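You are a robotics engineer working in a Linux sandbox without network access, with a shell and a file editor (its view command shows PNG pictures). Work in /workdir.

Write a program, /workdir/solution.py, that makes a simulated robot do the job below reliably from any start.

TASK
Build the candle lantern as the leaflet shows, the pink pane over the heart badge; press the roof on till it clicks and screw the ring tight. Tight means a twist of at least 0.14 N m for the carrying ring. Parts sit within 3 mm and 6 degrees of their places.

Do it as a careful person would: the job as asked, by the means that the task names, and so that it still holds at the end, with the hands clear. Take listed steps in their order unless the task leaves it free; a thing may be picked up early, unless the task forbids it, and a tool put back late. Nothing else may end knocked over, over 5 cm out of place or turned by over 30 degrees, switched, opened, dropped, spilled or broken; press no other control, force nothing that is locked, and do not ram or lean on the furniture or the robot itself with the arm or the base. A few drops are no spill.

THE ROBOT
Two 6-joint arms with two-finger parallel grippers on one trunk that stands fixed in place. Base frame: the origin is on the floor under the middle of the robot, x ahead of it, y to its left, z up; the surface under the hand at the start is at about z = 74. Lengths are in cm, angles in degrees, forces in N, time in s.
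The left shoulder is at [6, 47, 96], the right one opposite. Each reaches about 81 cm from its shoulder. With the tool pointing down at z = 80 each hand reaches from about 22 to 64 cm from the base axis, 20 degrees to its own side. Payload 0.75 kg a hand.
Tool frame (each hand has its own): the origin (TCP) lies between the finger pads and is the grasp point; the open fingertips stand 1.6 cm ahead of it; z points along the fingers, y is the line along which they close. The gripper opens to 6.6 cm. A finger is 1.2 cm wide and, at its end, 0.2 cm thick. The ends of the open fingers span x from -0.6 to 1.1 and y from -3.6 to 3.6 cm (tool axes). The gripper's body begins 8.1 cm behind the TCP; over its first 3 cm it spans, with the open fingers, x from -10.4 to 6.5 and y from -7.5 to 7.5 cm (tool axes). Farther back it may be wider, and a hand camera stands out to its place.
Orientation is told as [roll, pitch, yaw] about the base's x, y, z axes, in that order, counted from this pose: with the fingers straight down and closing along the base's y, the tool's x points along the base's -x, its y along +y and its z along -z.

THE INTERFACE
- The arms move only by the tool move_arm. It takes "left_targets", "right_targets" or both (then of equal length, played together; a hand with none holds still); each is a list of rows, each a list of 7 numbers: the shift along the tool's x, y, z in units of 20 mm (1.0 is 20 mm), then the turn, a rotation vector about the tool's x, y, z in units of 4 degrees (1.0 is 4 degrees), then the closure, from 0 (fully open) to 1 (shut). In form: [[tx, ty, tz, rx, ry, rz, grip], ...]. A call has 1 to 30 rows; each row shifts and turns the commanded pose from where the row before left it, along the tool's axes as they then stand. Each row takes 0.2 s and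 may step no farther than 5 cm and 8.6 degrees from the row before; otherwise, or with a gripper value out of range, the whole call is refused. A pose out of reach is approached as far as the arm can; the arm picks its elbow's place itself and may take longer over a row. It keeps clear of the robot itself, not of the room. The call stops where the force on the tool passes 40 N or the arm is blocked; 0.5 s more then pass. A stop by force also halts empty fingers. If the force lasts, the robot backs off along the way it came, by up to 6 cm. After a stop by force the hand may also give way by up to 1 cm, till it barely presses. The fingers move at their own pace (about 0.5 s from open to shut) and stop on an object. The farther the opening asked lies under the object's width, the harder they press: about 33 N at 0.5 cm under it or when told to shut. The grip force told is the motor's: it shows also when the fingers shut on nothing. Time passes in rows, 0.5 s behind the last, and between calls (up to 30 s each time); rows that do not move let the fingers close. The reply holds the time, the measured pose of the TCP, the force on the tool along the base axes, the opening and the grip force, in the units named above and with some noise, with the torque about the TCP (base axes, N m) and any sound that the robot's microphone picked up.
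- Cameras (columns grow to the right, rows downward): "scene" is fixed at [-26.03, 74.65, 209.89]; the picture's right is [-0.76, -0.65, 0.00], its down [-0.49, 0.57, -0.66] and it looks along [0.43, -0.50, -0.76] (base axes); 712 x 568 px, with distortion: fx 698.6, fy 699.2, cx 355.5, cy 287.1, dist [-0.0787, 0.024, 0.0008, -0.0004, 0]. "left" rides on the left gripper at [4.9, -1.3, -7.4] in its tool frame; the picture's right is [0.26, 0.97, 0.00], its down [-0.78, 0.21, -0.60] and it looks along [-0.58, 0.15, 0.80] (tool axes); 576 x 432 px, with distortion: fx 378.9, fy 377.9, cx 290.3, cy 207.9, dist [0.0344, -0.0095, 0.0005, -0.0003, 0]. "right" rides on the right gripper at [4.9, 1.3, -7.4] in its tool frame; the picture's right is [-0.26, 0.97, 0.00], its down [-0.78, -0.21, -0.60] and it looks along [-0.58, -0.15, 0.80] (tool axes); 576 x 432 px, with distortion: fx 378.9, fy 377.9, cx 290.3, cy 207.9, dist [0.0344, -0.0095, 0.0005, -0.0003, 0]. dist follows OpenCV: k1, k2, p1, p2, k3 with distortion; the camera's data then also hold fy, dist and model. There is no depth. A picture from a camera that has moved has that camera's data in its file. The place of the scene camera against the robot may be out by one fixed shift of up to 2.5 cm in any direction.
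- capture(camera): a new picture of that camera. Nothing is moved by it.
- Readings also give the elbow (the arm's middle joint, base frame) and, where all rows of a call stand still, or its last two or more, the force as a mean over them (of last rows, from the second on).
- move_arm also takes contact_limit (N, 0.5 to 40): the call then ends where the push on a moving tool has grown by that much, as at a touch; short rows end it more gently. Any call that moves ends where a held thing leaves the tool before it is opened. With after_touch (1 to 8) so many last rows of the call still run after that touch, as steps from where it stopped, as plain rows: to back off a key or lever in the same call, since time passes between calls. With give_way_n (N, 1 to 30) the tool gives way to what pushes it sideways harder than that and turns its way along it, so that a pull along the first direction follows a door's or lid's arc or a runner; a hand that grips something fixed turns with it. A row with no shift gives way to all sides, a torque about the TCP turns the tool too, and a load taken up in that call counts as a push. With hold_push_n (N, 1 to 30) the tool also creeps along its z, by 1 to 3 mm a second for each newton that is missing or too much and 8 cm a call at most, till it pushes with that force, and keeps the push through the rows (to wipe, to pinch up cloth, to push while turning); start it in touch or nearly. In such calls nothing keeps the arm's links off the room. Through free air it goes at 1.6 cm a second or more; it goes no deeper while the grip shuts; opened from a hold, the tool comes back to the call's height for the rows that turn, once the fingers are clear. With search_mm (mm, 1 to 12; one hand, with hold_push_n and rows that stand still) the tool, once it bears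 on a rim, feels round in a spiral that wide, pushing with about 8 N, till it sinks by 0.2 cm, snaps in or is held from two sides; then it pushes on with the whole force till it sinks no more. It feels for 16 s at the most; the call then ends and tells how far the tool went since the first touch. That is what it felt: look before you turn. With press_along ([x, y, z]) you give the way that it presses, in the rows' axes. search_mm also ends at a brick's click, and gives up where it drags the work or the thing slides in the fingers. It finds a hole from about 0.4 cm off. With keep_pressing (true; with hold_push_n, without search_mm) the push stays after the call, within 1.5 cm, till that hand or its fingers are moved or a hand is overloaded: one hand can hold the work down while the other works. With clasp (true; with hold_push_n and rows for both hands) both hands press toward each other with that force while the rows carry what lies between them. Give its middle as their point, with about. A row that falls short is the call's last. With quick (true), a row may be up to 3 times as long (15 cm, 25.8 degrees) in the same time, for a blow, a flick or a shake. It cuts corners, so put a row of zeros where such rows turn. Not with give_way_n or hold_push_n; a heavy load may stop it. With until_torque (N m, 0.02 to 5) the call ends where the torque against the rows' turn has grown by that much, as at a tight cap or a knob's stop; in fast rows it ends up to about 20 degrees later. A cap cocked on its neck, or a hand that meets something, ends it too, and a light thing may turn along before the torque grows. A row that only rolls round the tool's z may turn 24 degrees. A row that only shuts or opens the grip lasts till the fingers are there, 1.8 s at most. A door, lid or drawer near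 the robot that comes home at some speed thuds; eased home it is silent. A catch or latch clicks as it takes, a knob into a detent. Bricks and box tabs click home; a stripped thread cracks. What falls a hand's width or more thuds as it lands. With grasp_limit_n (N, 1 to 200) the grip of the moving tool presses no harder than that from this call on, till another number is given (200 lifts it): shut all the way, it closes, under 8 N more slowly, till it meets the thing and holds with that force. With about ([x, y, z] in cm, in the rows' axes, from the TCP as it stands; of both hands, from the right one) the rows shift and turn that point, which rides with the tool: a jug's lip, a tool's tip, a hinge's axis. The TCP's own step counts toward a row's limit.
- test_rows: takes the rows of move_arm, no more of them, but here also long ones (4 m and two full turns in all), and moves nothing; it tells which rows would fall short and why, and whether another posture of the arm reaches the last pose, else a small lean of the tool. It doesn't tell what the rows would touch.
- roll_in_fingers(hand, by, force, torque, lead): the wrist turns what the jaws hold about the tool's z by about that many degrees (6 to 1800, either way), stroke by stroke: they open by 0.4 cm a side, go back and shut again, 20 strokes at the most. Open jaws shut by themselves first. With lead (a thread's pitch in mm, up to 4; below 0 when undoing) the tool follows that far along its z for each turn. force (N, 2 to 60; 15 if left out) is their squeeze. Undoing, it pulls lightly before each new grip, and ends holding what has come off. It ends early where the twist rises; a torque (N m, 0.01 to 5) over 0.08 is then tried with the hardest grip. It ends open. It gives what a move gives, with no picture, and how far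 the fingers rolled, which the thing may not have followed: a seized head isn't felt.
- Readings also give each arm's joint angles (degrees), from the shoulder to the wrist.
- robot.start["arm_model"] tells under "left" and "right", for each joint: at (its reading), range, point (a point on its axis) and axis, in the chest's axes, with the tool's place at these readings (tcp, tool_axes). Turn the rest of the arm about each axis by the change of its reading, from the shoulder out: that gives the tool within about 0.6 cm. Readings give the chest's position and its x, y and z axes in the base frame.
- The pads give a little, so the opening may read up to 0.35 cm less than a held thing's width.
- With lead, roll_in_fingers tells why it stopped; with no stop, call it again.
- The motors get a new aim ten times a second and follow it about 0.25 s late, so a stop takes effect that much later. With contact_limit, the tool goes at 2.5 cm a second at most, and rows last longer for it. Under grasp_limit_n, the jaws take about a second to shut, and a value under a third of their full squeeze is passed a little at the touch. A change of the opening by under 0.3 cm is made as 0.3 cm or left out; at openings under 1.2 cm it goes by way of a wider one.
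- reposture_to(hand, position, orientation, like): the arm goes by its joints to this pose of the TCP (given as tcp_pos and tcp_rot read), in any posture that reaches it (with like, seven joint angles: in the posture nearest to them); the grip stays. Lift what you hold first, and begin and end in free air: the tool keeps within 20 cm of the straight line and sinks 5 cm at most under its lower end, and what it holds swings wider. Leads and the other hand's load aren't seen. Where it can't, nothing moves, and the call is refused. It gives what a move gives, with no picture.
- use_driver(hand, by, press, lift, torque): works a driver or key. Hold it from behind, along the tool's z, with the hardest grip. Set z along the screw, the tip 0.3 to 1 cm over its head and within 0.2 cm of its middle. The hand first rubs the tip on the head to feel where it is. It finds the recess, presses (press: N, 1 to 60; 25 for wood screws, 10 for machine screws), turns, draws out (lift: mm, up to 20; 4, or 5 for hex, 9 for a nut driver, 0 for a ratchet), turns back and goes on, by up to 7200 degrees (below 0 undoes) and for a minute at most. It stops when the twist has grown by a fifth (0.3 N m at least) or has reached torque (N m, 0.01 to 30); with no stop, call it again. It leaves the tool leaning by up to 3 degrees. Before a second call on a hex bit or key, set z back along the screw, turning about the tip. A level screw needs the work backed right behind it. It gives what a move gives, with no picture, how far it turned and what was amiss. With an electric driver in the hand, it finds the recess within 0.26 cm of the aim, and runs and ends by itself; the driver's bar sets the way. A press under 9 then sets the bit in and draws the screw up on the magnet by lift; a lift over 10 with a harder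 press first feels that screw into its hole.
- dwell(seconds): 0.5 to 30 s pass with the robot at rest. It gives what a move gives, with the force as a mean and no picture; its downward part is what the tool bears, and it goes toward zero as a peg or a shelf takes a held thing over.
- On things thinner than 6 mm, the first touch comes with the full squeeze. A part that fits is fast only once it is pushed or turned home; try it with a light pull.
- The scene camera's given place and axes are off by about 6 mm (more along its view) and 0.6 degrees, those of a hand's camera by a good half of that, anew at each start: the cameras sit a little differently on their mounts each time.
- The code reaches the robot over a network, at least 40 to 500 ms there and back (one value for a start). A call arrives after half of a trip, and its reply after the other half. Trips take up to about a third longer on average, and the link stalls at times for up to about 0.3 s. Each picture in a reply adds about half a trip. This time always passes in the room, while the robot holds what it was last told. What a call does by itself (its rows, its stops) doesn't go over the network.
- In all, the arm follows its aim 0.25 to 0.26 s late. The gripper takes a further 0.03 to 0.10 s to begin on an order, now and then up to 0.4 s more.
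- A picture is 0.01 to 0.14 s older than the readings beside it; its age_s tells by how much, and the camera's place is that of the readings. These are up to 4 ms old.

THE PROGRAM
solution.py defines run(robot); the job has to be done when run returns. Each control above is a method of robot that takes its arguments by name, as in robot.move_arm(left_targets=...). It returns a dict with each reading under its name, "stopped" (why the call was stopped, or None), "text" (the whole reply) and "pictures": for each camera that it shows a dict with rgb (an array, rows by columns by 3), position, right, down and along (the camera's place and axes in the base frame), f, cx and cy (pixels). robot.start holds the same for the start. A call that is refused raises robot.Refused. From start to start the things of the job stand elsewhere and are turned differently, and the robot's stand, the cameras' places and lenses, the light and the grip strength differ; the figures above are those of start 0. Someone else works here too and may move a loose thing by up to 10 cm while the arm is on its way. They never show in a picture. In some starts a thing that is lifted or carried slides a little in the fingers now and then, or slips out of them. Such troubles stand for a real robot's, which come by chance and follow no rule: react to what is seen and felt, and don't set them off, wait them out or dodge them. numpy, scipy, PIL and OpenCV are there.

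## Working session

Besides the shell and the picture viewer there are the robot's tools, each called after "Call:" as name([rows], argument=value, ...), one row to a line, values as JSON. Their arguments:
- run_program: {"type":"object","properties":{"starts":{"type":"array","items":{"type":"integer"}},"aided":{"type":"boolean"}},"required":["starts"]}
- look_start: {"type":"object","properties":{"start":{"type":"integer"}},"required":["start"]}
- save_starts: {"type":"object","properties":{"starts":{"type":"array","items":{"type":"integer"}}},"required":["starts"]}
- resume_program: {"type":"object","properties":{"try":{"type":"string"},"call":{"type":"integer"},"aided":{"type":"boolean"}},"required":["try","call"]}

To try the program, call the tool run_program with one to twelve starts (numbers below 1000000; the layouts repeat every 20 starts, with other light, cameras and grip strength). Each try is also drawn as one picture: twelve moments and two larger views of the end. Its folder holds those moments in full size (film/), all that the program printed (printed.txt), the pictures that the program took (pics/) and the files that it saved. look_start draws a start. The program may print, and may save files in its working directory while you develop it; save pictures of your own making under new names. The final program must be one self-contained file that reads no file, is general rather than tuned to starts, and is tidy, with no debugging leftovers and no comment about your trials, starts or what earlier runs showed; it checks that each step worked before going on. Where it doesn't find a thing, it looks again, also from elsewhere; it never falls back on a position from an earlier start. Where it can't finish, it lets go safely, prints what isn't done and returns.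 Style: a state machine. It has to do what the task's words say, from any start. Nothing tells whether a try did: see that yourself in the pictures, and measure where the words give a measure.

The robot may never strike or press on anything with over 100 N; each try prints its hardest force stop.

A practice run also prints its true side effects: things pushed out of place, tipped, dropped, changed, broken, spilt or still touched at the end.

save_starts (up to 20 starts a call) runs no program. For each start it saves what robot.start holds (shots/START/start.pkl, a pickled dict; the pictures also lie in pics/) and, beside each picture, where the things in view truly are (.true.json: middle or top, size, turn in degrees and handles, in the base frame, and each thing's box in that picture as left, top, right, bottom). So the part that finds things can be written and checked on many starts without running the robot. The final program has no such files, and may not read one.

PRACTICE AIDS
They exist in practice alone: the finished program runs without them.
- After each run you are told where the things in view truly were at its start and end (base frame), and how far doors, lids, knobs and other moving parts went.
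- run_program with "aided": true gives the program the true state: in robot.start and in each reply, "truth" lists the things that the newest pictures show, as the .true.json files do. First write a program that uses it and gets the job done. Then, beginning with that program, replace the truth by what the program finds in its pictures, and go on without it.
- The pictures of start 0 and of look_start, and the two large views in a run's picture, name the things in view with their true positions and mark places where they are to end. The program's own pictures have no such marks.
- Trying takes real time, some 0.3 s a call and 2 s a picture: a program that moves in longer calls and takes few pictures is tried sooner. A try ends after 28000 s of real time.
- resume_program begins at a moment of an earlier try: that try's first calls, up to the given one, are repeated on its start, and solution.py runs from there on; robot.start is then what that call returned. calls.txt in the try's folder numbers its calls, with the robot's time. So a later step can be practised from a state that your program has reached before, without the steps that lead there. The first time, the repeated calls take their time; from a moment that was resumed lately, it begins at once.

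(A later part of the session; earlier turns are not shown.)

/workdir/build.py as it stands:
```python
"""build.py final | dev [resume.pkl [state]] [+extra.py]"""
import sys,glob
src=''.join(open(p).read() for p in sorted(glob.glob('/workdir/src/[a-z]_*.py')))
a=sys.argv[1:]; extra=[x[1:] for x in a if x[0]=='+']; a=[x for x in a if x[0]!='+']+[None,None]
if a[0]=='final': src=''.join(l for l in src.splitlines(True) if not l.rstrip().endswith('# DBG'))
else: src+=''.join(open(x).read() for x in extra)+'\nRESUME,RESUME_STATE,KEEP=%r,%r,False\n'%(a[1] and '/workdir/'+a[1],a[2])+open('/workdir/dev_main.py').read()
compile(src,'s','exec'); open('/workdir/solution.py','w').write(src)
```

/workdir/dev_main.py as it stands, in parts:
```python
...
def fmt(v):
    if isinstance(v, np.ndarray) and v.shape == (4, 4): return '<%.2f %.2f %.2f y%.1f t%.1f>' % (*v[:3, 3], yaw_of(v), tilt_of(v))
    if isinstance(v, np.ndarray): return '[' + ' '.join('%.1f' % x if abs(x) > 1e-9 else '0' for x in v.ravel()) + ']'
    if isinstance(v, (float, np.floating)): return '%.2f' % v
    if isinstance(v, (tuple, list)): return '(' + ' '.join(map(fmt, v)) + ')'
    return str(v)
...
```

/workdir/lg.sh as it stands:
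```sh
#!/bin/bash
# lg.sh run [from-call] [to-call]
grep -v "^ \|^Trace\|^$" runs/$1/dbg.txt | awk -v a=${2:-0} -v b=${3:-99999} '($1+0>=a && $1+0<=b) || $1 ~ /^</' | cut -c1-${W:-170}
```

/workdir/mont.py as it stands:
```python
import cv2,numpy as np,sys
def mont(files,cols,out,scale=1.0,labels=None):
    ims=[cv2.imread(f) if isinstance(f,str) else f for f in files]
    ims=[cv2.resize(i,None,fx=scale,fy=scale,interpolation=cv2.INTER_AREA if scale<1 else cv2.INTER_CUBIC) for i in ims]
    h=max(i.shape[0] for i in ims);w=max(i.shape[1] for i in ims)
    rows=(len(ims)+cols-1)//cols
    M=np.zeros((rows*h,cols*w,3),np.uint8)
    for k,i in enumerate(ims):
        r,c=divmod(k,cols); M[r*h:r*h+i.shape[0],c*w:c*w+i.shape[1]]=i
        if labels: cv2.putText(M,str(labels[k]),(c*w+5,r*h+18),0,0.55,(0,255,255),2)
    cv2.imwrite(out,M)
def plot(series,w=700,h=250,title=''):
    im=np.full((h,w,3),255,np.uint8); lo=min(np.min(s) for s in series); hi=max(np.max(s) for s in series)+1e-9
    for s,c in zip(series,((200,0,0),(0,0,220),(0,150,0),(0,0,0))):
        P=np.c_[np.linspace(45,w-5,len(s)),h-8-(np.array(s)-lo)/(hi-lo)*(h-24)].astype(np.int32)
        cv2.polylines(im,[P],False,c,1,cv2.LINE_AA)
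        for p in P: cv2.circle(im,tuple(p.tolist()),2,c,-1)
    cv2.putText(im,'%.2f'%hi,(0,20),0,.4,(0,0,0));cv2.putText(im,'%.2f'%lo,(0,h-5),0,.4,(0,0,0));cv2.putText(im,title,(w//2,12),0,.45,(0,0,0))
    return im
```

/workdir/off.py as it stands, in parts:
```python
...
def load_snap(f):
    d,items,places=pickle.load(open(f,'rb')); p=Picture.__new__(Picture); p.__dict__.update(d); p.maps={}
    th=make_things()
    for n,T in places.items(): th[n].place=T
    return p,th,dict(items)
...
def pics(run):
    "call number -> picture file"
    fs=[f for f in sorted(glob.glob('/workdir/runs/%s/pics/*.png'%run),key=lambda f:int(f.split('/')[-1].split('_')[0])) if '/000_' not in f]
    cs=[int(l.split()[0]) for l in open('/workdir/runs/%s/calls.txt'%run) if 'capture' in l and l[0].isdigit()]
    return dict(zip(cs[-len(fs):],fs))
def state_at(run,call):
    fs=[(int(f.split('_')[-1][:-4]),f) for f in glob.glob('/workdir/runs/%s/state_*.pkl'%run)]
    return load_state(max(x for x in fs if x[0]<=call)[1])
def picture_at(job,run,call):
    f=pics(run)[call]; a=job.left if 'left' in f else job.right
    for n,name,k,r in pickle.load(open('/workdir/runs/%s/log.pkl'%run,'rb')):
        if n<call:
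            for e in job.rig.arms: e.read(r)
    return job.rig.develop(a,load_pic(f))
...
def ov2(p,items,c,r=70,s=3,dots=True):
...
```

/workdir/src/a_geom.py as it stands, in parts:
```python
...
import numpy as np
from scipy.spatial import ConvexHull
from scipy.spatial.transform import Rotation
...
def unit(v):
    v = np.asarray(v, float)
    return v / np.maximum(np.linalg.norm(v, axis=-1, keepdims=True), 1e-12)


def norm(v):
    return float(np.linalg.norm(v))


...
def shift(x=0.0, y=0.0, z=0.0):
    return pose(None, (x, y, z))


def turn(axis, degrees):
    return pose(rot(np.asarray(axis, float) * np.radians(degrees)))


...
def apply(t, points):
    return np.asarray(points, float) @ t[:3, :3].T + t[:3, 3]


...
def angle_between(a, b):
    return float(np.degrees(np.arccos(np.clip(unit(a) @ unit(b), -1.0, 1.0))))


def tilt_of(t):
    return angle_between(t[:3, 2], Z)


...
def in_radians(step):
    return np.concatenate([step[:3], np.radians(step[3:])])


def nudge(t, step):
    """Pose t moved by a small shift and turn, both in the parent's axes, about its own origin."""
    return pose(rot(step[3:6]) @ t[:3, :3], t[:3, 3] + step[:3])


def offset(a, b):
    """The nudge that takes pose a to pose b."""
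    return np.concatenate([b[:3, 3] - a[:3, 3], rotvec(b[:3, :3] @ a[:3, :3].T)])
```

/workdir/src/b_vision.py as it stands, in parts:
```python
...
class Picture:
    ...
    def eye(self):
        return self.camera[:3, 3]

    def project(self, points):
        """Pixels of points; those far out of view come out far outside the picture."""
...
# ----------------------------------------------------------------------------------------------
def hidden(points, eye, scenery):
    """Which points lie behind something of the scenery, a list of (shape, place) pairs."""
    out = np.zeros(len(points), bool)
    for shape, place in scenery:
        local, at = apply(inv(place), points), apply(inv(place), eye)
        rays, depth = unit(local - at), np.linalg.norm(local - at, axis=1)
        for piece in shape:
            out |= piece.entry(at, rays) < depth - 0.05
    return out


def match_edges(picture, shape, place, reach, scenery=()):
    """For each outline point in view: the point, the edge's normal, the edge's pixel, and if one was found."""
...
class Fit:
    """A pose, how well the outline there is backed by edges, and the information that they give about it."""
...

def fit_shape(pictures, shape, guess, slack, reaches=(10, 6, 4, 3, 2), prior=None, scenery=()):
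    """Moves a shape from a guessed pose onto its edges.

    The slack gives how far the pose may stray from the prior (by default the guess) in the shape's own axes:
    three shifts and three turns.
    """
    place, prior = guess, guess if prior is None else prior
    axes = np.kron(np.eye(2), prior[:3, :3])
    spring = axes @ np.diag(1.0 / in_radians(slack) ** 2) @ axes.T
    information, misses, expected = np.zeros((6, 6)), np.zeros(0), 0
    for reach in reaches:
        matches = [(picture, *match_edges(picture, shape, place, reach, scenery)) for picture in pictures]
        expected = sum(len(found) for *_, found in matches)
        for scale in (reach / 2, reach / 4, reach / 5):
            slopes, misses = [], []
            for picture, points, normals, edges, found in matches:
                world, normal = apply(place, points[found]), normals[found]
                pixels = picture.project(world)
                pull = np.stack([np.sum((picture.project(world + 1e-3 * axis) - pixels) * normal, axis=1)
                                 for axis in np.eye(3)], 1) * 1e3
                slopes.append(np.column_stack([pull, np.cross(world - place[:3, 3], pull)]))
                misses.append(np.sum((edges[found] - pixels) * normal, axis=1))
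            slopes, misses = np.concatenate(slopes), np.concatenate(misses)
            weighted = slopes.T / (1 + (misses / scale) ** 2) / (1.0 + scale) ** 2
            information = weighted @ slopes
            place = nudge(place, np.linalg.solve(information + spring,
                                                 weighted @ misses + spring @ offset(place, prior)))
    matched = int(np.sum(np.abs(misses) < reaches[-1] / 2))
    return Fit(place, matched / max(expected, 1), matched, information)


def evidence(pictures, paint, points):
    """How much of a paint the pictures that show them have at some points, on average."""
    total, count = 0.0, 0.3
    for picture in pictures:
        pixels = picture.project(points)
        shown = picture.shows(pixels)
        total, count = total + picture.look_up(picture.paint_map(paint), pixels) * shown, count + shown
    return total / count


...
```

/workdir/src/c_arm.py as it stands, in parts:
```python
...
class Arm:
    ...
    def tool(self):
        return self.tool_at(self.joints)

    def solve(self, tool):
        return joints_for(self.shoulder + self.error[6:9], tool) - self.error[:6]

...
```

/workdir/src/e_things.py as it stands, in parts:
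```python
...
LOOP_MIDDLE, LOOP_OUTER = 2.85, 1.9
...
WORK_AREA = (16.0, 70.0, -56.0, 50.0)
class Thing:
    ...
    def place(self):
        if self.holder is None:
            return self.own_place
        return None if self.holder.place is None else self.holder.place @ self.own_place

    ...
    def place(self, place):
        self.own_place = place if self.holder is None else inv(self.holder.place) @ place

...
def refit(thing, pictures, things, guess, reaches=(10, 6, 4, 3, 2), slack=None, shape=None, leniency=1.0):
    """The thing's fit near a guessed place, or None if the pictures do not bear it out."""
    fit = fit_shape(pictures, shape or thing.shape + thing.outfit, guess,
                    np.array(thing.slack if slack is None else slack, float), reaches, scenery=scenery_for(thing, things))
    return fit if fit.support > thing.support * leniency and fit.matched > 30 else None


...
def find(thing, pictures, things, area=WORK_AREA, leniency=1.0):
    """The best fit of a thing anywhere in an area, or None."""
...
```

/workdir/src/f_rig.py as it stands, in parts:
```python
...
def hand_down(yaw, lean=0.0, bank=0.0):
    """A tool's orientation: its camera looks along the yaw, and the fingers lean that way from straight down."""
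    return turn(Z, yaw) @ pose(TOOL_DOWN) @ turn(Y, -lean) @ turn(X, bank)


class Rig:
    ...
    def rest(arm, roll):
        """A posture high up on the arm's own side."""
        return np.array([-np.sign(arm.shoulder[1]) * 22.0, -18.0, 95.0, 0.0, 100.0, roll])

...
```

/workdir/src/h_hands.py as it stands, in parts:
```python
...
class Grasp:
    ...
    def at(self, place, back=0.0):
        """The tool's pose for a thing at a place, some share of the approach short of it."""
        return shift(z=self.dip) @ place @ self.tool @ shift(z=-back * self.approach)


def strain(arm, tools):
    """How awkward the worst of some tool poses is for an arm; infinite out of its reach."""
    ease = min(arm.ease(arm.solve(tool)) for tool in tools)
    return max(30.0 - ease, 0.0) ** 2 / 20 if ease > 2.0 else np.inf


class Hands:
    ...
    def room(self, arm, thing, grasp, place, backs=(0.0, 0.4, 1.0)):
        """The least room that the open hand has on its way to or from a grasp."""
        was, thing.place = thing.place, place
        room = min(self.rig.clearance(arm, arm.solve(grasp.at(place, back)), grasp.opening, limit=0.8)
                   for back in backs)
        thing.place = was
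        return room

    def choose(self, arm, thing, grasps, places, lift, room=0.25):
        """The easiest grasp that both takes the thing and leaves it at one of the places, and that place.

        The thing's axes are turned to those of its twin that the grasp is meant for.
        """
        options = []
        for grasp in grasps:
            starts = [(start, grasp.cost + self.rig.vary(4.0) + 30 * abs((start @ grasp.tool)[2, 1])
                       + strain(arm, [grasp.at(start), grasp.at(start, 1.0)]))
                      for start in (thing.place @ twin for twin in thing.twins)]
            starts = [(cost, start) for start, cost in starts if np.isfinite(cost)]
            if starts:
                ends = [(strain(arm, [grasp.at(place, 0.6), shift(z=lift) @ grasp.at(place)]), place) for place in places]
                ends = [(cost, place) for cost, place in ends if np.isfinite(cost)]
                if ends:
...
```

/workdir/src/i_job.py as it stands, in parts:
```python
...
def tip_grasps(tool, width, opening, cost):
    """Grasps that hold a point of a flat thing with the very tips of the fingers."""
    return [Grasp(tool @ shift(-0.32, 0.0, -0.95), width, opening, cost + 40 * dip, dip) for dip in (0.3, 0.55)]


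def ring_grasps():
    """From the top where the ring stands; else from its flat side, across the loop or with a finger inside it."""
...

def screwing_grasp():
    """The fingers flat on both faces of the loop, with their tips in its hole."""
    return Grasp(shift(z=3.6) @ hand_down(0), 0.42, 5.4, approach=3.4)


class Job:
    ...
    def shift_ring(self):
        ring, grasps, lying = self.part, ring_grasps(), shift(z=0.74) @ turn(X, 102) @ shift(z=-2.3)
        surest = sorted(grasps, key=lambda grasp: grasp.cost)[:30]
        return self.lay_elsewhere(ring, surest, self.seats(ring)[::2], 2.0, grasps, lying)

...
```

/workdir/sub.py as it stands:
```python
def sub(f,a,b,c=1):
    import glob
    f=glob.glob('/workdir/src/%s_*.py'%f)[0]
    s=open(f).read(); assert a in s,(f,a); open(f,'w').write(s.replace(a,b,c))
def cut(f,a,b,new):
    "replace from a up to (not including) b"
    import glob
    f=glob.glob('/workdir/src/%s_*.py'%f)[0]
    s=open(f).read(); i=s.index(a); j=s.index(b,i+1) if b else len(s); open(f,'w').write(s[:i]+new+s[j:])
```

```bash
cd /workdir && cat > p3.py <<'E'
from off import *
r='022_start28'; call=330
job=state_at(r,call); ring=job.things['ring']
cs=[c for c in pics(r) if c<=call][-2:]
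ps=[picture_at(job,r,c) for c in cs]
ring.place=find(ring,ps,job.things,WORK_AREA).place
b=job.things['roof board']
cv2.imwrite('v/a.png',np.hstack([ov2(p,[(ring,ring.place),(b,b.place)],ring.middle,60,4) for p in ps]))
print([fmt(p.eye) for p in ps], job.eyes.table_edge)
job.left.joints=job.rig.rest(job.left,0.)
ring.place=shift(*((20,-24.9,75.0)-ring.middle))@ring.place
a=job.right
res=[]
for g in ring_grasps():
    for tw in ring.twins:
        T=g.at(ring.place@tw)
        if T[2,2]<-.5 and np.isfinite(strain(a,[T,g.at(ring.place@tw,1)])):
            res.append((job.hands.room(a,ring,g,ring.place@tw),g,T))
for rm,g,T in sorted(res,key=lambda x:-x[0])[:8]: print('%.2f'%rm,g.cost,g.dip,g.width,fmt(apply(g.tool,(.32,0,.95))),fmt(T[:3,2]),fmt(T[:3,1]),'alpha %.0f'%angle_between(-g.tool[:3,2],Z))
E
python p3.py
```

```text
['[8.2 -26.5 98.3]', '[28.0 -35.9 90.9]'] 17.5
-0.72 49.41666666666667 0.55 0.6 [1.4 0 2.1] [0.0 -0.1 -1.0] [-0.9 0.4 -0.1] alpha 80
-0.72 49.41666666666667 0.55 0.6 [-1.4 0 2.0] [0.0 -0.1 -1.0] [-0.9 0.4 -0.1] alpha 80
-0.73 39.41666666666667 0.3 0.6 [1.0 0 4.1] [-0.0 0.1 -1.0] [-0.6 -0.8 -0.1] alpha 91
-0.73 39.41666666666667 0.3 0.6 [-1.0 0 4.1] [-0.0 0.1 -1.0] [-0.6 -0.8 -0.1] alpha 91
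-0.73 49.41666666666667 0.55 0.6 [1.0 0 4.1] [-0.0 0.1 -1.0] [-0.6 -0.8 -0.1] alpha 91
-0.73 49.41666666666667 0.55 0.6 [-1.0 0 4.1] [-0.0 0.1 -1.0] [-0.6 -0.8 -0.1] alpha 91
-0.97 39.41666666666667 0.3 0.6 [1.4 0 2.1] [0.0 -0.1 -1.0] [-0.9 0.4 -0.1] alpha 80
-0.97 39.41666666666667 0.3 0.6 [-1.4 0 2.0] [0.0 -0.1 -1.0] [-0.9 0.4 -0.1] alpha 80
```

View /workdir/v/a.png

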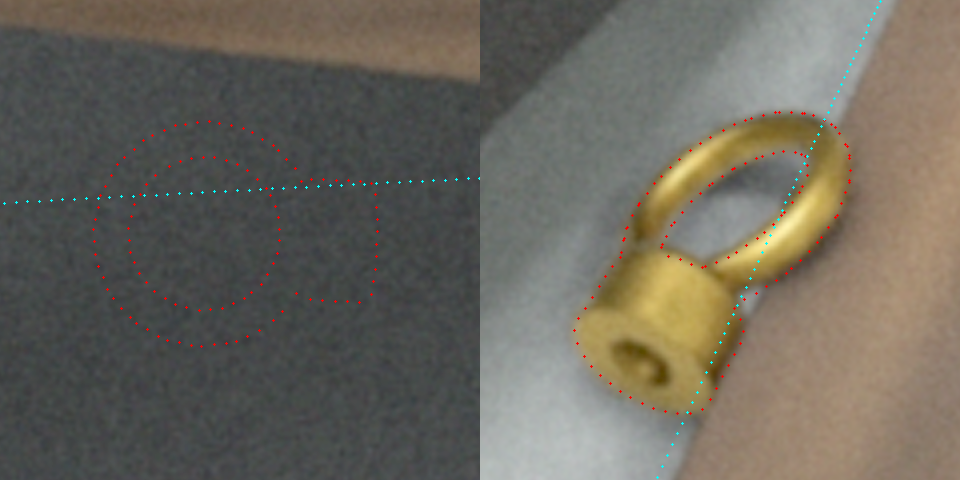

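```bash
cd /workdir && python - <<'E'
from sub import *
sub('i','def screwing_grasp','''def lengthwise_ring_grasps():
    """From the collar's foot to the loop's top, which serves to move the ring but not to fit it."""
    return [grasp for roll, yaw in itertools.product(range(-60, 61, 15), (0, 180)) for grasp in tip_grasps(
        shift(z=(LOOP_MIDDLE + LOOP_OUTER) / 2) @ turn(Z, roll) @ turn(X, -90) @ hand_down(yaw), 4.6, 6.0, 10 + abs(roll) / 4)]


def screwing_grasp''')
sub('i','2.0, grasps, lying)','2.0, grasps + lengthwise_ring_grasps(), lying)')
sub('i','shift(z=0.74) @ turn(X, 102)','shift(z=0.95) @ turn(X, 102)')
E
cat > p3.py <<'E'
from off import *
def desc(job,g,p):
    a=job.right; ring=job.things['ring']
    return 'cost %.1f dip %.2f w%.1f'%(g.cost,g.dip,g.width),'alpha %.0f'%angle_between(-g.tool[:3,2],Z),'pt',fmt(apply(g.tool,(.32,0,.95))),'lean %.0f'%(180-tilt_of(g.at(ring.place))),'close %.2f'%g.at(ring.place)[2,1],fmt(a.solve(g.at(ring.place))[2:]),fmt(a.solve(g.at(p))[2:])
r='022_start28'; call=330
job=state_at(r,call); ring=job.things['ring']
cs=[c for c in pics(r) if c<=call][-2:]
ps=[picture_at(job,r,c) for c in cs]
ring.place=find(ring,ps,job.things,WORK_AREA).place
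job.left.joints=job.rig.rest(job.left,0.)
ring.place=shift(*((20,-24.9,75.0)-ring.middle))@ring.place
got=[]; job.move_part=lambda *a: got.extend(a)
try: job.shift_ring(); _,g,p=got; print(*desc(job,g,p))
except Setback as e: print(e)
a=job.right
res=[]
for g in lengthwise_ring_grasps():
    for tw in ring.twins:
        T=g.at(ring.place@tw)
        if T[2,2]<-.5:
            res.append((job.hands.room(a,ring,g,ring.place@tw),g,T,strain(a,[T,g.at(ring.place@tw,1)])))
for rm,g,T,s in sorted(res,key=lambda x:-x[0])[:10]: print('%.2f'%rm,g.cost,g.dip,'%.0f'%s,fmt(T[:3,2]),fmt(T[:3,0]),fmt(a.solve(T)))
E
python p3.py
```

```text
the ring lies where the hand cannot take it
-0.07 47.0 0.55 0 [-0.5 0.0 -0.9] [-0.9 -0.1 0.5] [41.7 27.6 124.8 24.3 52.1 18.6]
-0.08 47.0 0.55 20 [-0.5 0.0 -0.9] [0.9 0.1 -0.5] [42.2 26.5 125.9 24.6 51.9 -161.2]
-0.09 43.25 0.55 8 [-0.3 0.0 -1.0] [1.0 0.1 -0.3] [48.1 18.8 135.0 20.8 35.5 -153.4]
-0.09 33.25 0.3 8 [-0.3 0.0 -1.0] [1.0 0.1 -0.3] [48.1 19.3 135.0 21.1 35.1 -153.7]
-0.20 37.0 0.3 21 [-0.5 0.0 -0.9] [0.9 0.1 -0.5] [42.2 27.0 125.9 24.8 51.6 -161.4]
-0.21 37.0 0.3 0 [-0.5 0.0 -0.9] [-0.9 -0.1 0.5] [41.7 28.0 124.8 24.4 51.7 18.4]
-0.58 43.25 0.55 2 [-0.3 0.0 -1.0] [-1.0 -0.1 0.3] [47.3 19.6 134.0 20.4 35.9 26.2]
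-0.66 29.5 0.3 27 [-0.0 0.1 -1.0] [1.0 0.1 0.0] [56.4 14.3 143.0 6.1 18.6 -132.4]
-0.66 39.5 0.55 26 [-0.0 0.1 -1.0] [1.0 0.1 0.0] [56.4 13.7 143.0 5.9 19.1 -132.2]
-0.79 33.25 0.3 2 [-0.3 0.0 -1.0] [-1.0 -0.1 0.3] [47.3 20.1 133.9 20.7 35.4 25.9]
```

```bash
cd /workdir && sed -i "s/^got=\[\]; job.move_part/b=job.things['roof board']; b.place=upright(32.1,-23.4,74,101)\ngot=[]; job.move_part/" p3.py && python p3.py | head -6
```

```text
cost 47.0 dip 0.55 w4.6 alpha 90 pt [0 0 2.4] lean 30 close -0.06 [125.9 24.6 51.9 -161.2] [117.8 79.2 61.0 -138.6]
0.22 43.25 0.55 8 [-0.3 0.0 -1.0] [1.0 0.1 -0.3] [48.1 18.8 135.0 20.8 35.5 -153.4]
0.17 47.0 0.55 20 [-0.5 0.0 -0.9] [0.9 0.1 -0.5] [42.2 26.5 125.9 24.6 51.9 -161.2]
0.15 47.0 0.55 0 [-0.5 0.0 -0.9] [-0.9 -0.1 0.5] [41.7 27.6 124.8 24.3 52.1 18.6]
0.08 33.25 0.3 8 [-0.3 0.0 -1.0] [1.0 0.1 -0.3] [48.1 19.3 135.0 21.1 35.1 -153.7]
0.08 37.0 0.3 0 [-0.5 0.0 -0.9] [-0.9 -0.1 0.5] [41.7 28.0 124.8 24.4 51.7 18.4]
```

```bash
cd /workdir && python - <<'E'
from sub import *
sub('h','''        options = []
        for grasp in grasps:''','''        options, room = [], room - 0.07 * min(self.rig.setbacks, 4)
        for grasp in grasps:''')
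E
echo 'ORDER[:] = ["roof", "ring"]' > x1.py; python build.py dev +x1.py
```

```text
(no output)
```

Call:
run_program(starts=[47,50,44])

```text
start 47: the program ran to its end; ended at 620 s after 273 calls; force stops 0; side effects: none; picture: runs/023_start47/film.png
truly, at the start (base frame, cm): lantern frame middle [48.1, -3.8, 79.9], turned -42.0 degrees; cream lantern candle middle [35.2, -34.0, 76.9], turned 122.0 degrees; pink pane middle [47.0, 27.0, 80.3], turned -100.0 degrees; yellow pane middle [37.2, 28.8, 80.3], turned -100.0 degrees; blue pane middle [51.9, 26.1, 80.3], turned -100.0 degrees; green pane middle [42.1, 27.9, 80.3], turned -100.0 degrees; lantern roof middle [53.1, -22.5, 78.3], turned -50.0 degrees; carrying ring middle [31.5, -20.7, 75.3], turned -96.0 degrees; pane board middle [44.5, 27.4, 75.5], turned -100.0 degrees; roof board middle [43.8, -24.3, 75.0], turned -95.0 degrees; lantern leaflet middle [75.2, -8.1, 87.3], turned -90.0 degrees
truly, at the end (base frame, cm): lantern frame middle [33.9, -2.4, 79.9], turned -24.0 degrees; cream lantern candle middle [35.2, -34.0, 76.9], turned 122.0 degrees; pink pane middle [47.0, 27.0, 80.3], turned -100.0 degrees; yellow pane middle [37.2, 28.8, 80.3], turned -100.0 degrees; blue pane middle [51.9, 26.1, 80.3], turned -100.0 degrees; green pane middle [42.1, 27.9, 80.3], turned -100.0 degrees; lantern roof middle [33.9, -2.4, 88.3], turned -24.0 degrees; carrying ring middle [33.9, -2.4, 92.9], turned 84.0 degrees; pane board middle [44.5, 27.4, 75.5], turned -100.0 degrees; roof board middle [43.8, -24.3, 75.0], turned -95.0 degrees
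Setback: the roof is not where it was.
The lantern is built.
calls 273 t 620

start 50: the program ran to its end; ended at 532 s after 238 calls; force stops 0; side effects: none; picture: runs/023_start50/film.png
truly, at the start (base frame, cm): lantern frame middle [54.6, -10.5, 79.9], turned -32.0 degrees; cream lantern candle middle [30.9, -42.2, 75.9], turned 145.0 degrees; pink pane middle [49.6, 13.1, 80.3], turned -108.0 degrees; yellow pane middle [40.1, 16.2, 80.3], turned -108.0 degrees; blue pane middle [54.4, 11.6, 80.3], turned -108.0 degrees; green pane middle [44.8, 14.6, 80.3], turned -108.0 degrees; lantern roof middle [56.6, -39.1, 78.3], turned 171.0 degrees; carrying ring middle [41.3, -36.6, 76.0], turned -173.0 degrees; pane board middle [47.2, 13.9, 75.5], turned -108.0 degrees; roof board middle [47.3, -33.2, 75.0], turned -110.0 degrees
truly, at the end (base frame, cm): lantern frame middle [33.3, -3.1, 79.9], turned -19.0 degrees; cream lantern candle middle [30.9, -42.2, 75.9], turned 145.0 degrees; pink pane middle [49.6, 13.1, 80.3], turned -108.0 degrees; yellow pane middle [40.1, 16.2, 80.3], turned -108.0 degrees; blue pane middle [54.4, 11.6, 80.3], turned -108.0 degrees; green pane middle [44.8, 14.6, 80.3], turned -108.0 degrees; lantern roof middle [33.4, -3.0, 88.3], turned -20.0 degrees; carrying ring middle [33.4, -3.0, 92.9], turned -127.0 degrees; roof board middle [47.2, -33.2, 75.0], turned -111.0 degrees
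The lantern is built.
calls 238 t 532

start 44: the program ran to its end; ended at 673 s after 269 calls; force stops 0; side effects: none; picture: runs/023_start44/film.png
truly, at the start (base frame, cm): lantern frame middle [46.5, 1.0, 79.9], turned 162.0 degrees; cream lantern candle middle [30.2, -17.0, 78.1], turned 145.0 degrees; pink pane middle [51.4, 19.0, 80.3], turned -93.0 degrees; yellow pane middle [41.5, 19.5, 80.3], turned -93.0 degrees; blue pane middle [56.4, 18.7, 80.3], turned -93.0 degrees; green pane middle [46.5, 19.2, 80.3], turned -93.0 degrees; lantern roof middle [49.2, -13.4, 77.9], turned -3.0 degrees; carrying ring middle [32.3, -34.0, 75.0], turned -114.0 degrees; roof board middle [39.8, -23.2, 75.0], turned -84.0 degrees; pane board middle [48.9, 19.1, 75.5], turned -93.0 degrees; lantern leaflet middle [75.5, -5.3, 87.3], turned -96.0 degrees
truly, at the end (base frame, cm): lantern frame middle [33.9, -2.6, 79.9], turned 141.0 degrees; cream lantern candle middle [30.2, -17.0, 78.1], turned 145.0 degrees; pink pane middle [51.4, 19.0, 80.3], turned -93.0 degrees; blue pane middle [56.4, 18.7, 80.3], turned -93.0 degrees; green pane middle [46.5, 19.2, 80.3], turned -93.0 degrees; lantern roof middle [33.8, -2.7, 88.3], turned -39.0 degrees; carrying ring middle [33.8, -2.7, 92.9], turned 170.0 degrees; roof board middle [39.8, -23.2, 75.0], turned -84.0 degrees
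Setback: the roof is not where it was.
The lantern is built.
calls 269 t 673
```

```bash
cd /workdir; for s in 47 50 44; do echo == $s; W=190 ./lg.sh 023_start$s | awk '/inspect ring/{p=1} p' | grep -v "view failed\|REPLY\|tighten\|closed 0\.[0-9]* 0.42\|sight \|sink " | awk '/stroke/{n++; if(n>1&&n<8)next} 1' ; done
```

```text
== 47
108 249s inspect ring 2 (0.58 190 <33.80 -20.53 76.53 y-96.6 t124.0>)
108 249s chosen ring 26.68 <31.21 -20.13 75.90 y-13.5 t146.0> <34.33 -2.17 93.08 y-59.5 t90.0> 3.55
111 260s last look ring (0.45 106 [0.1 -0.3 -0.2 0.1 -0.3 0.1])
116 269s closed 3.46 3.55
116 269s took [0.1 -0.2 0.8 0.1 -0.1 -0.4]
117 271s lifted -0.58
117 271s == STATE fit_ring
125 288s gauge no base
125 288s gauge left 151 0.82 [0.4 -0.2 -0.1 -0.1 0.0 -0.1] None
125 288s gauge right 111 0.89 [-0.0 0.4 0.4 0.1 0.2 -0.2] (214 0.73 [2.2 -0.5 -2.2 -2.6 -1.1 -3.9])
125 288s gauged [1.9 -0.5 -1.9 -2.6 -1.2 -3.8] [1.2 0.6 1.1 0.7 1.1 1.2]
128 294s hover [0.4 0.2 2.9]
130 297s sunk [1.2 -1.2 -3.3] False
134 303s hover [-0.2 0.2 1.8]
136 307s sunk [1.3 -1.2 -2.6] False
142 315s hover [0.8 0.5 3.9]
143 317s sunk [0.7 0.4 -1.8] False
145 320s lifted -0.69
152 330s gauge no base
152 330s gauge left 148 0.80 [0.9 -0.6 -0.1 -0.1 -0.0 -0.0] (31 0.84 [-2.5 -4.3 0.6 -1.3 -1.9 -0.2])
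152 330s gauge right 105 0.94 [0.2 0.1 0.5 0.3 0.2 -0.2] (202 0.69 [0.4 0.6 0.8 -0.4 -0.2 -1.6])
152 330s gauged [-2.0 -0.4 2.8 -0.3 -0.7 -1.9] [0.6 0.5 0.5 0.7 1.0 1.1]
154 334s hover [0.2 -0.6 2.4]
156 338s sunk [0.7 -0.8 -4.3] True
156 338s INSERTED ring 1 [0 0]
159 347s == STATE check_part
163 354s gauge left 99 0.97 [0.2 0.2 -0.3 -0.0 -0.0 -0.0] (61 0.77 [1.6 -3.8 -1.3 -1.0 0.0 -1.7])
163 354s gauge left 101 1.00 [0.8 0.3 0.2 -0.0 -0.0 -0.1] (112 0.95 [8.4 -2.3 -4.4 -0.3 -0.5 -1.8])
163 354s gauged [1.2 -0.7 1.8 -1.0 -1.0 -0.4] [1.0 0.9 1.1 1.5 1.1 1.4]
163 354s sits ring left [0.1 -0.0 0.2] 1.42
163 354s == STATE screw_ring
167 364s last look ring (0.65 102 [1.4 1.2 -0.1 -0.1 -0.5 -1.7])
172 377s stroke 179.43 0.12 0.48 [-1.8 -1.6 -1.2] 0.00
219 517s stroke 179.32 0.21 0.43 [-1.0 0.5 -0.6] 1254.58
226 532s stroke 2.37 0.26 0.19 [0.4 -0.3 -0.2] 1433.91
246 555s == STATE check_part
251 563s gauge no base
251 563s gauge no base
251 563s SETBACK the roof is not where it was
251 563s == STATE recover
252 568s == STATE check_frame
268 608s == STATE check_part
272 615s gauge right 106 1.00 [0.2 0.3 -0.9 -0.0 0.0 0.0] (67 0.86 [0.6 1.1 -4.0 0.7 0.5 -0.1])
272 615s gauge right 96 0.90 [0.1 0.4 -0.6 -0.0 -0.0 0.0] (100 0.93 [7.5 3.0 -8.3 0.7 -0.8 0.5])
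272 615s gauged [1.1 0.5 -2.6 0.6 -0.7 -0.4] [1.2 1.4 1.4 1.8 1.2 1.3]
272 615s sits ring right [0.1 0.0 -0.3] 0.87
272 615s == STATE finish
== 50
101 230s inspect ring 2 (0.72 210 <41.48 -39.14 76.29 y-148.2 t98.8>)
101 230s chosen ring 35.78 <39.57 -36.32 77.41 y-101.3 t167.3> <33.26 -5.08 93.42 y-43.9 t93.4> 0.60
104 241s last look ring (0.60 117 [-1.0 0.1 0.3 -0.1 -0.0 -0.3])
108 247s closed 0.68 0.60
108 247s took [0.4 0.2 0.7 0.2 -0.3 -0.1]
109 249s lifted 0.00
109 249s == STATE fit_ring
117 265s gauge left 156 0.70 [-1.6 -3.3 -0.0 -0.0 0.1 0.0] (110 0.87 [5.0 1.9 -1.8 3.3 -0.8 -5.4])
117 265s gauge left 139 0.79 [-2.0 -2.9 0.3 0.1 -0.0 0.2] None
117 265s gauge right 0 0.00 [0 0 0 0 0 0] (115 0.73 [-2.8 -1.1 -0.5 3.1 3.4 -0.2])
117 265s gauged [2.7 2.3 -0.9 4.6 0.7 -0.8] [1.3 0.7 0.8 1.0 1.5 1.9]
120 270s hover [-0.2 0.4 3.5]
122 273s sunk [0.5 -1.4 -3.5] False
125 278s hover [-0.2 -0.5 3.3]
127 281s sunk [0.5 -0.8 -2.5] False
129 284s hover [-0.1 -0.3 2.1]
131 287s sunk [1.0 -1.0 -2.8] False
133 290s lifted 0.59
138 298s gauge left 157 0.83 [-1.6 -3.3 0.1 -0.0 0.1 0.1] (106 0.85 [1.6 -0.2 0.0 -0.9 -1.0 -3.8])
138 298s gauge left 143 0.79 [-2.2 -2.7 0.5 0.1 0.0 0.1] None
138 298s gauge right 0 0.00 [0 0 0 0 0 0] (115 0.71 [-5.8 -1.0 0.6 -0.1 1.2 -1.0])
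138 298s gauged [-0.2 0.2 0.9 0.1 -0.2 -0.3] [1.3 0.7 0.8 1.0 1.3 1.9]
142 304s hover [-0.5 0.0 3.0]
144 307s sunk [0.7 -0.9 -3.2] False
146 310s hover [0.5 0.1 1.9]
147 312s sunk [1.1 -0.2 -1.0] False
149 315s hover [0.2 -0.2 1.9]
151 318s sunk [0.3 -0.2 -4.8] True
151 318s INSERTED ring 1 [0 -1.3]
154 326s == STATE check_part
158 331s gauge left 91 0.83 [-1.7 -3.2 -0.0 0.0 0.0 0.0] (85 0.78 [2.1 -6.7 -3.3 -0.1 -0.5 0.5])
158 331s gauge left 94 0.98 [-1.4 -3.6 -0.4 -0.0 0.0 0.0] (114 0.95 [8.9 -3.2 -5.0 -0.2 -0.5 -0.3])
158 331s gauged [1.8 -1.2 1.8 -0.9 -1.7 -0.0] [0.9 0.9 1.1 1.4 1.2 1.3]
158 331s sits ring left [0.1 -0.1 0.2] 1.91
158 331s == STATE screw_ring
162 341s last look ring (0.66 107 [1.2 -2.4 -0.0 -0.2 -0.4 0.2])
170 357s stroke 162.58 0.11 0.16 [-1.7 -1.5 0.6] 0.00
216 491s stroke 179.39 0.17 0.21 [-0.2 -0.6 -0.5] 1239.44
223 506s stroke 22.52 -0.03 0.18 [0.5 -0.5 -0.1] 1418.83
231 518s == STATE check_part
236 526s gauge right 102 0.96 [-1.5 -2.0 -0.5 -0.0 0.0 -1.1] (44 0.70 [0.3 1.3 -3.1 1.3 0.5 3.7])
236 526s gauge right 88 0.88 [-1.6 -2.5 -0.4 0.1 0.0 -1.1] (68 0.76 [3.7 1.5 -5.2 1.3 -0.5 -0.4])
236 526s gauged [0.1 0.5 -2.5 0.9 0.1 1.0] [1.1 1.3 1.3 1.7 1.5 1.4]
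236 526s sits ring right [0.0 0.0 -0.2] 0.91
236 526s == STATE finish
== 44
114 276s inspect ring 2 (0.55 192 <34.86 -34.88 74.75 y-127.7 t85.5>)
114 276s chosen ring 39.92 <31.79 -35.40 75.41 y15.3 t171.9> <32.56 -2.65 93.31 y-49.1 t86.6> 0.60
117 286s last look ring (0.52 114 [0.4 -1.0 -0.3 0.0 0.4 -1.0])
121 294s closed 0.65 0.60
121 294s took [1.1 0.2 1.9 -0.0 -0.3 -0.2]
122 296s lifted 0.13
122 296s == STATE fit_ring
129 311s gauge no base
129 311s gauge left 119 0.71 [1.4 -2.1 0.3 -0.0 0.0 0.5] None
129 311s gauge right 0 0.00 [0 0 0 0 0 0] (101 0.63 [-4.3 -2.2 -2.9 -6.1 -1.5 -7.2])
129 311s gauged [-3.2 -1.0 -2.7 -5.4 -1.4 -5.9] [2.4 2.4 1.5 1.7 2.2 2.1]
132 318s hover [-0.5 0.3 2.4]
134 321s sunk [0.4 0.6 -5.5] True
134 321s INSERTED ring 0 [0 0]
137 330s == STATE check_part
141 337s gauge left 87 0.78 [1.0 -1.7 0.1 -0.0 0.1 0.5] (93 0.79 [3.1 -7.8 -4.7 0.1 -0.6 -0.5])
141 337s gauge left 100 0.98 [1.1 -2.1 -0.3 -0.1 0.0 0.4] (83 0.95 [4.9 -1.5 -1.6 0.0 -0.4 0.1])
141 337s gauged [0.8 -0.8 2.1 -0.6 -0.5 -0.5] [1.1 0.8 1.1 1.2 1.6 1.3]
141 337s sits ring left [0.1 -0.1 0.2] 0.75
141 337s == STATE screw_ring
145 350s last look ring (0.73 125 [-1.0 -3.5 -0.1 0.5 0.2 1.1])
151 366s stroke 179.33 0.11 0.48 [6.5 -2.2 0.8] 0.00
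200 516s stroke 179.28 0.20 0.17 [2.2 -0.4 -0.6] 1256.58
207 532s stroke 18.03 -0.11 0.17 [-2.3 2.3 -0.6] 1435.86
221 554s == STATE check_part
226 563s gauge no base
226 563s gauge no base
226 563s SETBACK the roof is not where it was
226 563s == STATE recover
227 568s == STATE check_frame
249 618s anchor right 174 0.94 0.07
249 618s anchor left 125 0.89 0.29
264 660s == STATE check_part
268 668s gauge right 96 0.97 [-0.1 -0.4 -0.0 0.0 0.0 -0.1] (61 0.56 [2.7 5.0 -6.9 -1.3 0.6 0.3])
268 668s gauge right 108 0.92 [0.4 0.0 -0.2 0.0 0.1 -0.1] (85 0.94 [3.3 1.2 -4.1 -0.1 -0.8 -0.5])
268 668s gauged [0.4 0.3 -1.7 -0.0 -0.2 0.2] [1.3 1.1 1.3 1.3 1.7 1.3]
268 668s sits ring right [0.0 0.0 -0.2] 0.18
268 668s == STATE finish
```

```bash
cd /workdir && for s in 47 50 44; do echo == $s; W=190 ./lg.sh 023_start$s | grep "move\|chosen roof"; W=190 ./lg.sh 023_start$s | grep -A30 "stroke.* 14[0-9][0-9]\.[0-9]*$" | grep "tighten\|stroke" | awk '{printf "%s/%s/%s ",$4,$5,$6}'; echo; done; ls runs/023_start47/*gauge*jpg runs/023_start47/*nobase*jpg | tr '\n' ' '
```

```text
== 47
38 95s move right <48.50 -3.34 74.00 y-42.1 t0.0> <32.50 -1.00 74.00 y-12.1 t0.0> 56.55
70 174s chosen roof 4.53 <53.20 -22.19 80.20 y39.6 t168.1> <33.81 -1.51 90.13 y75.5 t168.0> 3.00
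98 227s REPLY move_arm None {'heard': 'snap'}
2.37/0.26/0.19 0.25/0.21/0.19 0.30/1.11/0.19 0.24/1.94/0.19 0.31/3.24/0.19 0.32/4.07/0.19 0.31/5.16/0.19 0.30/5.96/0.19 0.33/6.94/0.19 0.35/8.13/0.19 0.33/8.85/0.19 0.36/9.85/0.19 0.37/10.85/0.19 0.32/12.04/0.19 0.35/12.73/0.19 
== 50
38 91s move right <54.64 -10.73 74.00 y-32.2 t0.0> <32.50 -2.50 74.00 y-17.2 t0.0> 56.51
68 164s chosen roof 1.81 <56.31 -39.47 80.28 y18.2 t179.6> <33.60 -2.96 90.15 y0.0 t180.0> 3.00
91 207s REPLY move_arm None {'heard': 'snap'}
223 506s REPLY move_arm stopped in row 5 (right hand): the torque grew by the amount asked; the commanded pose is now the measured one {}
22.52/-0.03/0.18 0.30/0.10/0.18 0.45/0.66/0.18 
== 44
38 103s move right <46.76 0.75 74.00 y162.3 t0.0> <32.50 -1.00 74.00 y162.3 t0.0> 56.55
69 186s chosen roof 8.95 <49.47 -13.45 79.71 y17.2 t173.8> <33.51 -1.58 90.13 y26.8 t168.0> 3.00
104 253s REPLY move_arm None {'heard': 'snap'}
207 532s REPLY move_arm stopped in row 4 (right hand): the torque grew by the amount asked; the commanded pose is now the measured one {}
18.03/-0.11/0.17 0.16/0.04/0.17 0.34/0.63/0.17 0.28/1.76/0.17 0.32/2.55/0.17 0.30/3.66/0.17 0.33/4.87/0.17 0.34/5.67/0.17 0.61/6.29/0.17 
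runs/023_start47/s087a_gauge.jpg runs/023_start47/s087b_gauge.jpg runs/023_start47/s087c_gauge.jpg runs/023_start47/s125a_gauge.jpg runs/023_start47/s125a_nobase.jpg runs/023_start47/s125b_gauge.jpg runs/023_start47/s152a_gauge.jpg runs/023_start47/s152a_nobase.jpg runs/023_start47/s152b_gauge.jpg runs/023_start47/s163a_gauge.jpg runs/023_start47/s163b_gauge.jpg runs/023_start47/s251a_nobase.jpg runs/023_start47/s251b_nobase.jpg runs/023_start47/s272a_gauge.jpg runs/023_start47/s272b_gauge.jpg 
```

```bash
cd /workdir && python - <<'E'
import cv2,glob,numpy as np
fs=sorted(glob.glob('runs/023_start47/s125*.jpg'))+sorted(glob.glob('runs/023_start50/s117*.jpg'))
ims=[cv2.resize(cv2.imread(f),None,fx=.62,fy=.62,interpolation=cv2.INTER_AREA) for f in fs]
print(fs)
cv2.imwrite('v/a.png',np.vstack([np.hstack(ims[:3]),np.hstack(ims[3:6])]))
E
```

```text
['runs/023_start47/s125a_gauge.jpg', 'runs/023_start47/s125a_nobase.jpg', 'runs/023_start47/s125b_gauge.jpg', 'runs/023_start50/s117a_gauge.jpg', 'runs/023_start50/s117b_gauge.jpg', 'runs/023_start50/s117c_gauge.jpg']
```

View /workdir/v/a.png

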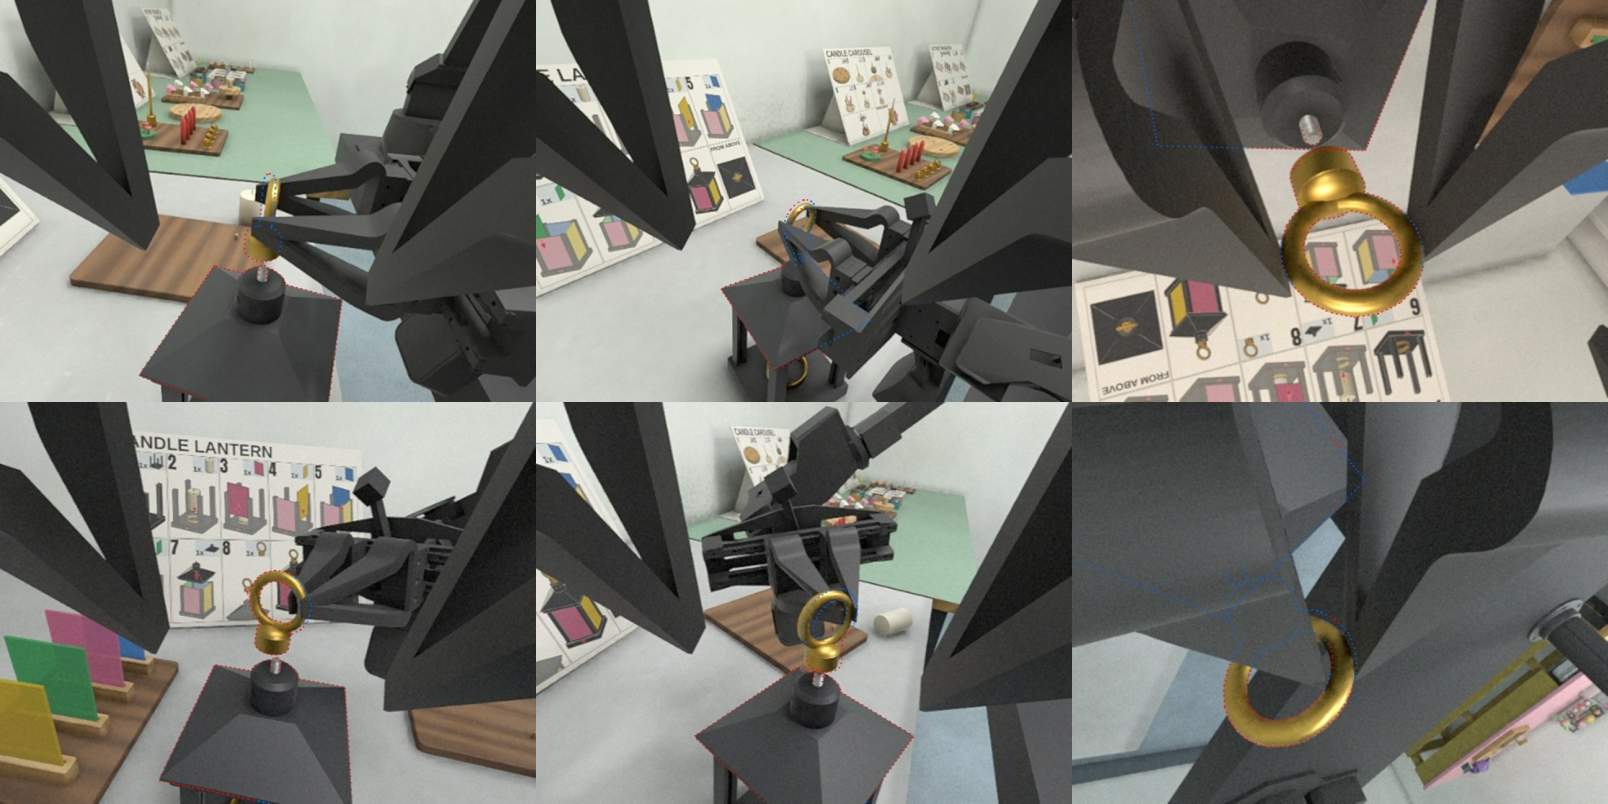

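```bash
cd /workdir && W=150 ./lg.sh 023_start44 222 266 | grep -v "REPLY" | head -30; W=150 ./lg.sh 023_start47 252 270 | head;  W=150 ./lg.sh 023_start44 150 210 | grep "stroke\|closed" | awk '{printf "%s ", $0; if(NR%2==0) print ""}' | cut -c1-120
```

```text
226 563s gauge no base
226 563s gauge no base
226 563s SETBACK the roof is not where it was
226 563s == STATE recover
227 568s == STATE check_frame
229 572s sight left (327 0.80) 53.47 False
231 576s sight left (249 0.91) 53.14 False
234 585s sight left (225 0.82) 54.17 False
249 618s anchor right 174 0.94 0.07
249 618s anchor left 125 0.89 0.29
251 623s sight left (268 0.73) 0.30 True
253 627s sight left (234 0.86) 0.35 True
255 633s sight left (233 0.82) 1.00 True
258 642s sight right (306 0.88) 1.33 True
260 646s sight right (236 0.82) 3.14 True
263 655s sight right (220 0.80) 1.27 True
264 660s == STATE check_part
252 568s == STATE check_frame
254 572s sight left (286 0.74) 11.95 True
256 575s sight left (228 0.86) 1.19 True
259 583s sight left (213 0.79) 0.75 True
262 592s sight right (328 0.87) 0.33 True
264 596s sight right (234 0.82) 1.36 True
267 604s sight right (220 0.79) 0.74 True
268 608s == STATE check_part
151 366s stroke 179.33 0.11 0.48 [6.5 -2.2 0.8] 0.00 156 379s closed 0.17 0.42 
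158 387s stroke 179.69 0.06 0.14 [8.4 -5.2 -0.7] 179.33 163 400s closed 0.14 0.42 
165 408s stroke 179.45 0.12 0.14 [4.3 -2.9 -1.2] 359.02 170 421s closed 0.48 0.42 
172 429s stroke 179.62 0.12 0.51 [-2.2 -2.1 -1.1] 538.47 178 444s closed 0.48 0.42 
180 452s stroke 179.37 0.13 0.48 [-0.2 -0.2 -0.6] 718.10 184 464s closed 0.44 0.42 
186 472s stroke 179.48 0.10 0.48 [-0.4 -0.8 -0.6] 897.47 190 483s closed 0.17 0.42 
192 491s stroke 179.63 0.10 0.17 [2.9 -2.6 -1.2] 1076.95 198 506s closed 0.17 0.42 
200 516s stroke 179.28 0.20 0.17 [2.2 -0.4 -0.6] 1256.58 205 529s closed 0.17 0.42 
207 532s stroke 18.03 -0.11 0.17 [-2.3 2.3 -0.6] 1435.86 
```

```bash
cd /workdir && python - <<'E'
from sub import *
cut('b','def fit_shape(','def evidence(','''def fit_shape(pictures, shape, guess, slack, reaches=(10, 6, 4, 3, 2), prior=None, scenery=()):
    """Moves a shape from a guessed pose onto its edges.

    The slack gives how far the pose may stray from the prior (by default the guess) in the shape's own axes:
    three shifts and three turns. A seventh unknown is the swell, by which blur shifts all edges outward.
    """
    place, prior, swell = guess, guess if prior is None else prior, 0.0
    axes = np.kron(np.eye(2), prior[:3, :3])
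    spring = block_diag(axes @ np.diag(in_radians(slack) ** -2) @ axes.T, SWELL ** -2)
    information, misses, expected = np.zeros((7, 7)), np.zeros(0), 0
    for reach in reaches:
        matches = [(picture, *match_edges(picture, shape, place, reach, scenery)) for picture in pictures]
        expected = sum(len(found) for *_, found in matches)
        for scale in (reach / 2, reach / 4, reach / 5):
            slopes, misses = [], []
            for picture, points, normals, edges, found in matches:
                world, normal = apply(place, points[found]), normals[found]
                pixels = picture.project(world)
                pull = np.stack([np.sum((picture.project(world + 1e-3 * axis) - pixels) * normal, axis=1)
                                 for axis in np.eye(3)], 1) * 1e3
                slopes.append(np.column_stack([pull, np.cross(world - place[:3, 3], pull), np.ones(len(pull))]))
                misses.append(np.sum((edges[found] - pixels) * normal, axis=1) - swell)
            slopes, misses = np.concatenate(slopes), np.concatenate(misses)
            weighted = slopes.T / (1 + (misses / scale) ** 2) / (1.0 + scale) ** 2
            information = weighted @ slopes
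            step = np.linalg.solve(information + spring,
                                   weighted @ misses + spring @ np.append(offset(place, prior), -swell))
            place, swell = nudge(place, step), swell + step[6]
    matched = int(np.sum(np.abs(misses) < reaches[-1] / 2))
    coupling = information[:6, 6]
    information = information[:6, :6] - np.outer(coupling, coupling) / (information[6, 6] + spring[6, 6])
    fit = Fit(place, matched / max(expected, 1), matched, information)
    fit.swell = swell  # DBG
    return fit


''')
sub('b','''def hidden(points''','''SWELL = 0.4  # pixels


def hidden(points''')
sub('a','from scipy.spatial import ConvexHull','from scipy.linalg import block_diag\nfrom scipy.spatial import ConvexHull')
E
cat > p3.py <<'E'
from off import *
import collections
res=collections.defaultdict(list)
fs=sorted(glob.glob('runs/022_start*/s*_gauge.pkl'))+sorted(glob.glob('runs/023_start*/s*_gauge.pkl'))
for f in fs:
    p,th,it=load_snap(f)
    for n,T in it.items():
        key=n if 'pane' not in n else 'pane'
        if len(res[key])>(60 if n!='ring' else 99): continue
        fit=refit(th[n],[p],th,T,(4,3,2,2),(.5,.5,.5,3,3,3))
        if fit: res[key].append((fit.swell,norm(p.eye-apply(T,th[n].body.middle)),(fit.place[:3,3]-T[:3,3])@unit(T[:3,3]-p.eye),fit.matched))
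for k,v in res.items():
    v=np.array(v)
    for nm,m in (('near',v[:,1]<16),('far',v[:,1]>=16)):
        if m.any(): print(k,nm,m.sum(),'swell %.2f sd %.2f'%(v[m,0].mean(),v[m,0].std()),'depth change %.2f sd %.2f'%(v[m,2].mean(),v[m,2].std()))
E
python p3.py
```

```text
frame far 61 swell -0.02 sd 0.09 depth change -0.00 sd 0.03
candle near 12 swell 0.05 sd 0.03 depth change 0.01 sd 0.01
candle far 24 swell -0.00 sd 0.06 depth change -0.03 sd 0.05
pane far 61 swell 0.00 sd 0.06 depth change 0.03 sd 0.05
roof near 17 swell 0.03 sd 0.05 depth change -0.02 sd 0.05
roof far 44 swell 0.02 sd 0.03 depth change 0.01 sd 0.03
ring near 8 swell 0.54 sd 0.25 depth change 0.12 sd 0.10
ring far 23 swell -0.10 sd 0.11 depth change 0.21 sd 0.10
```

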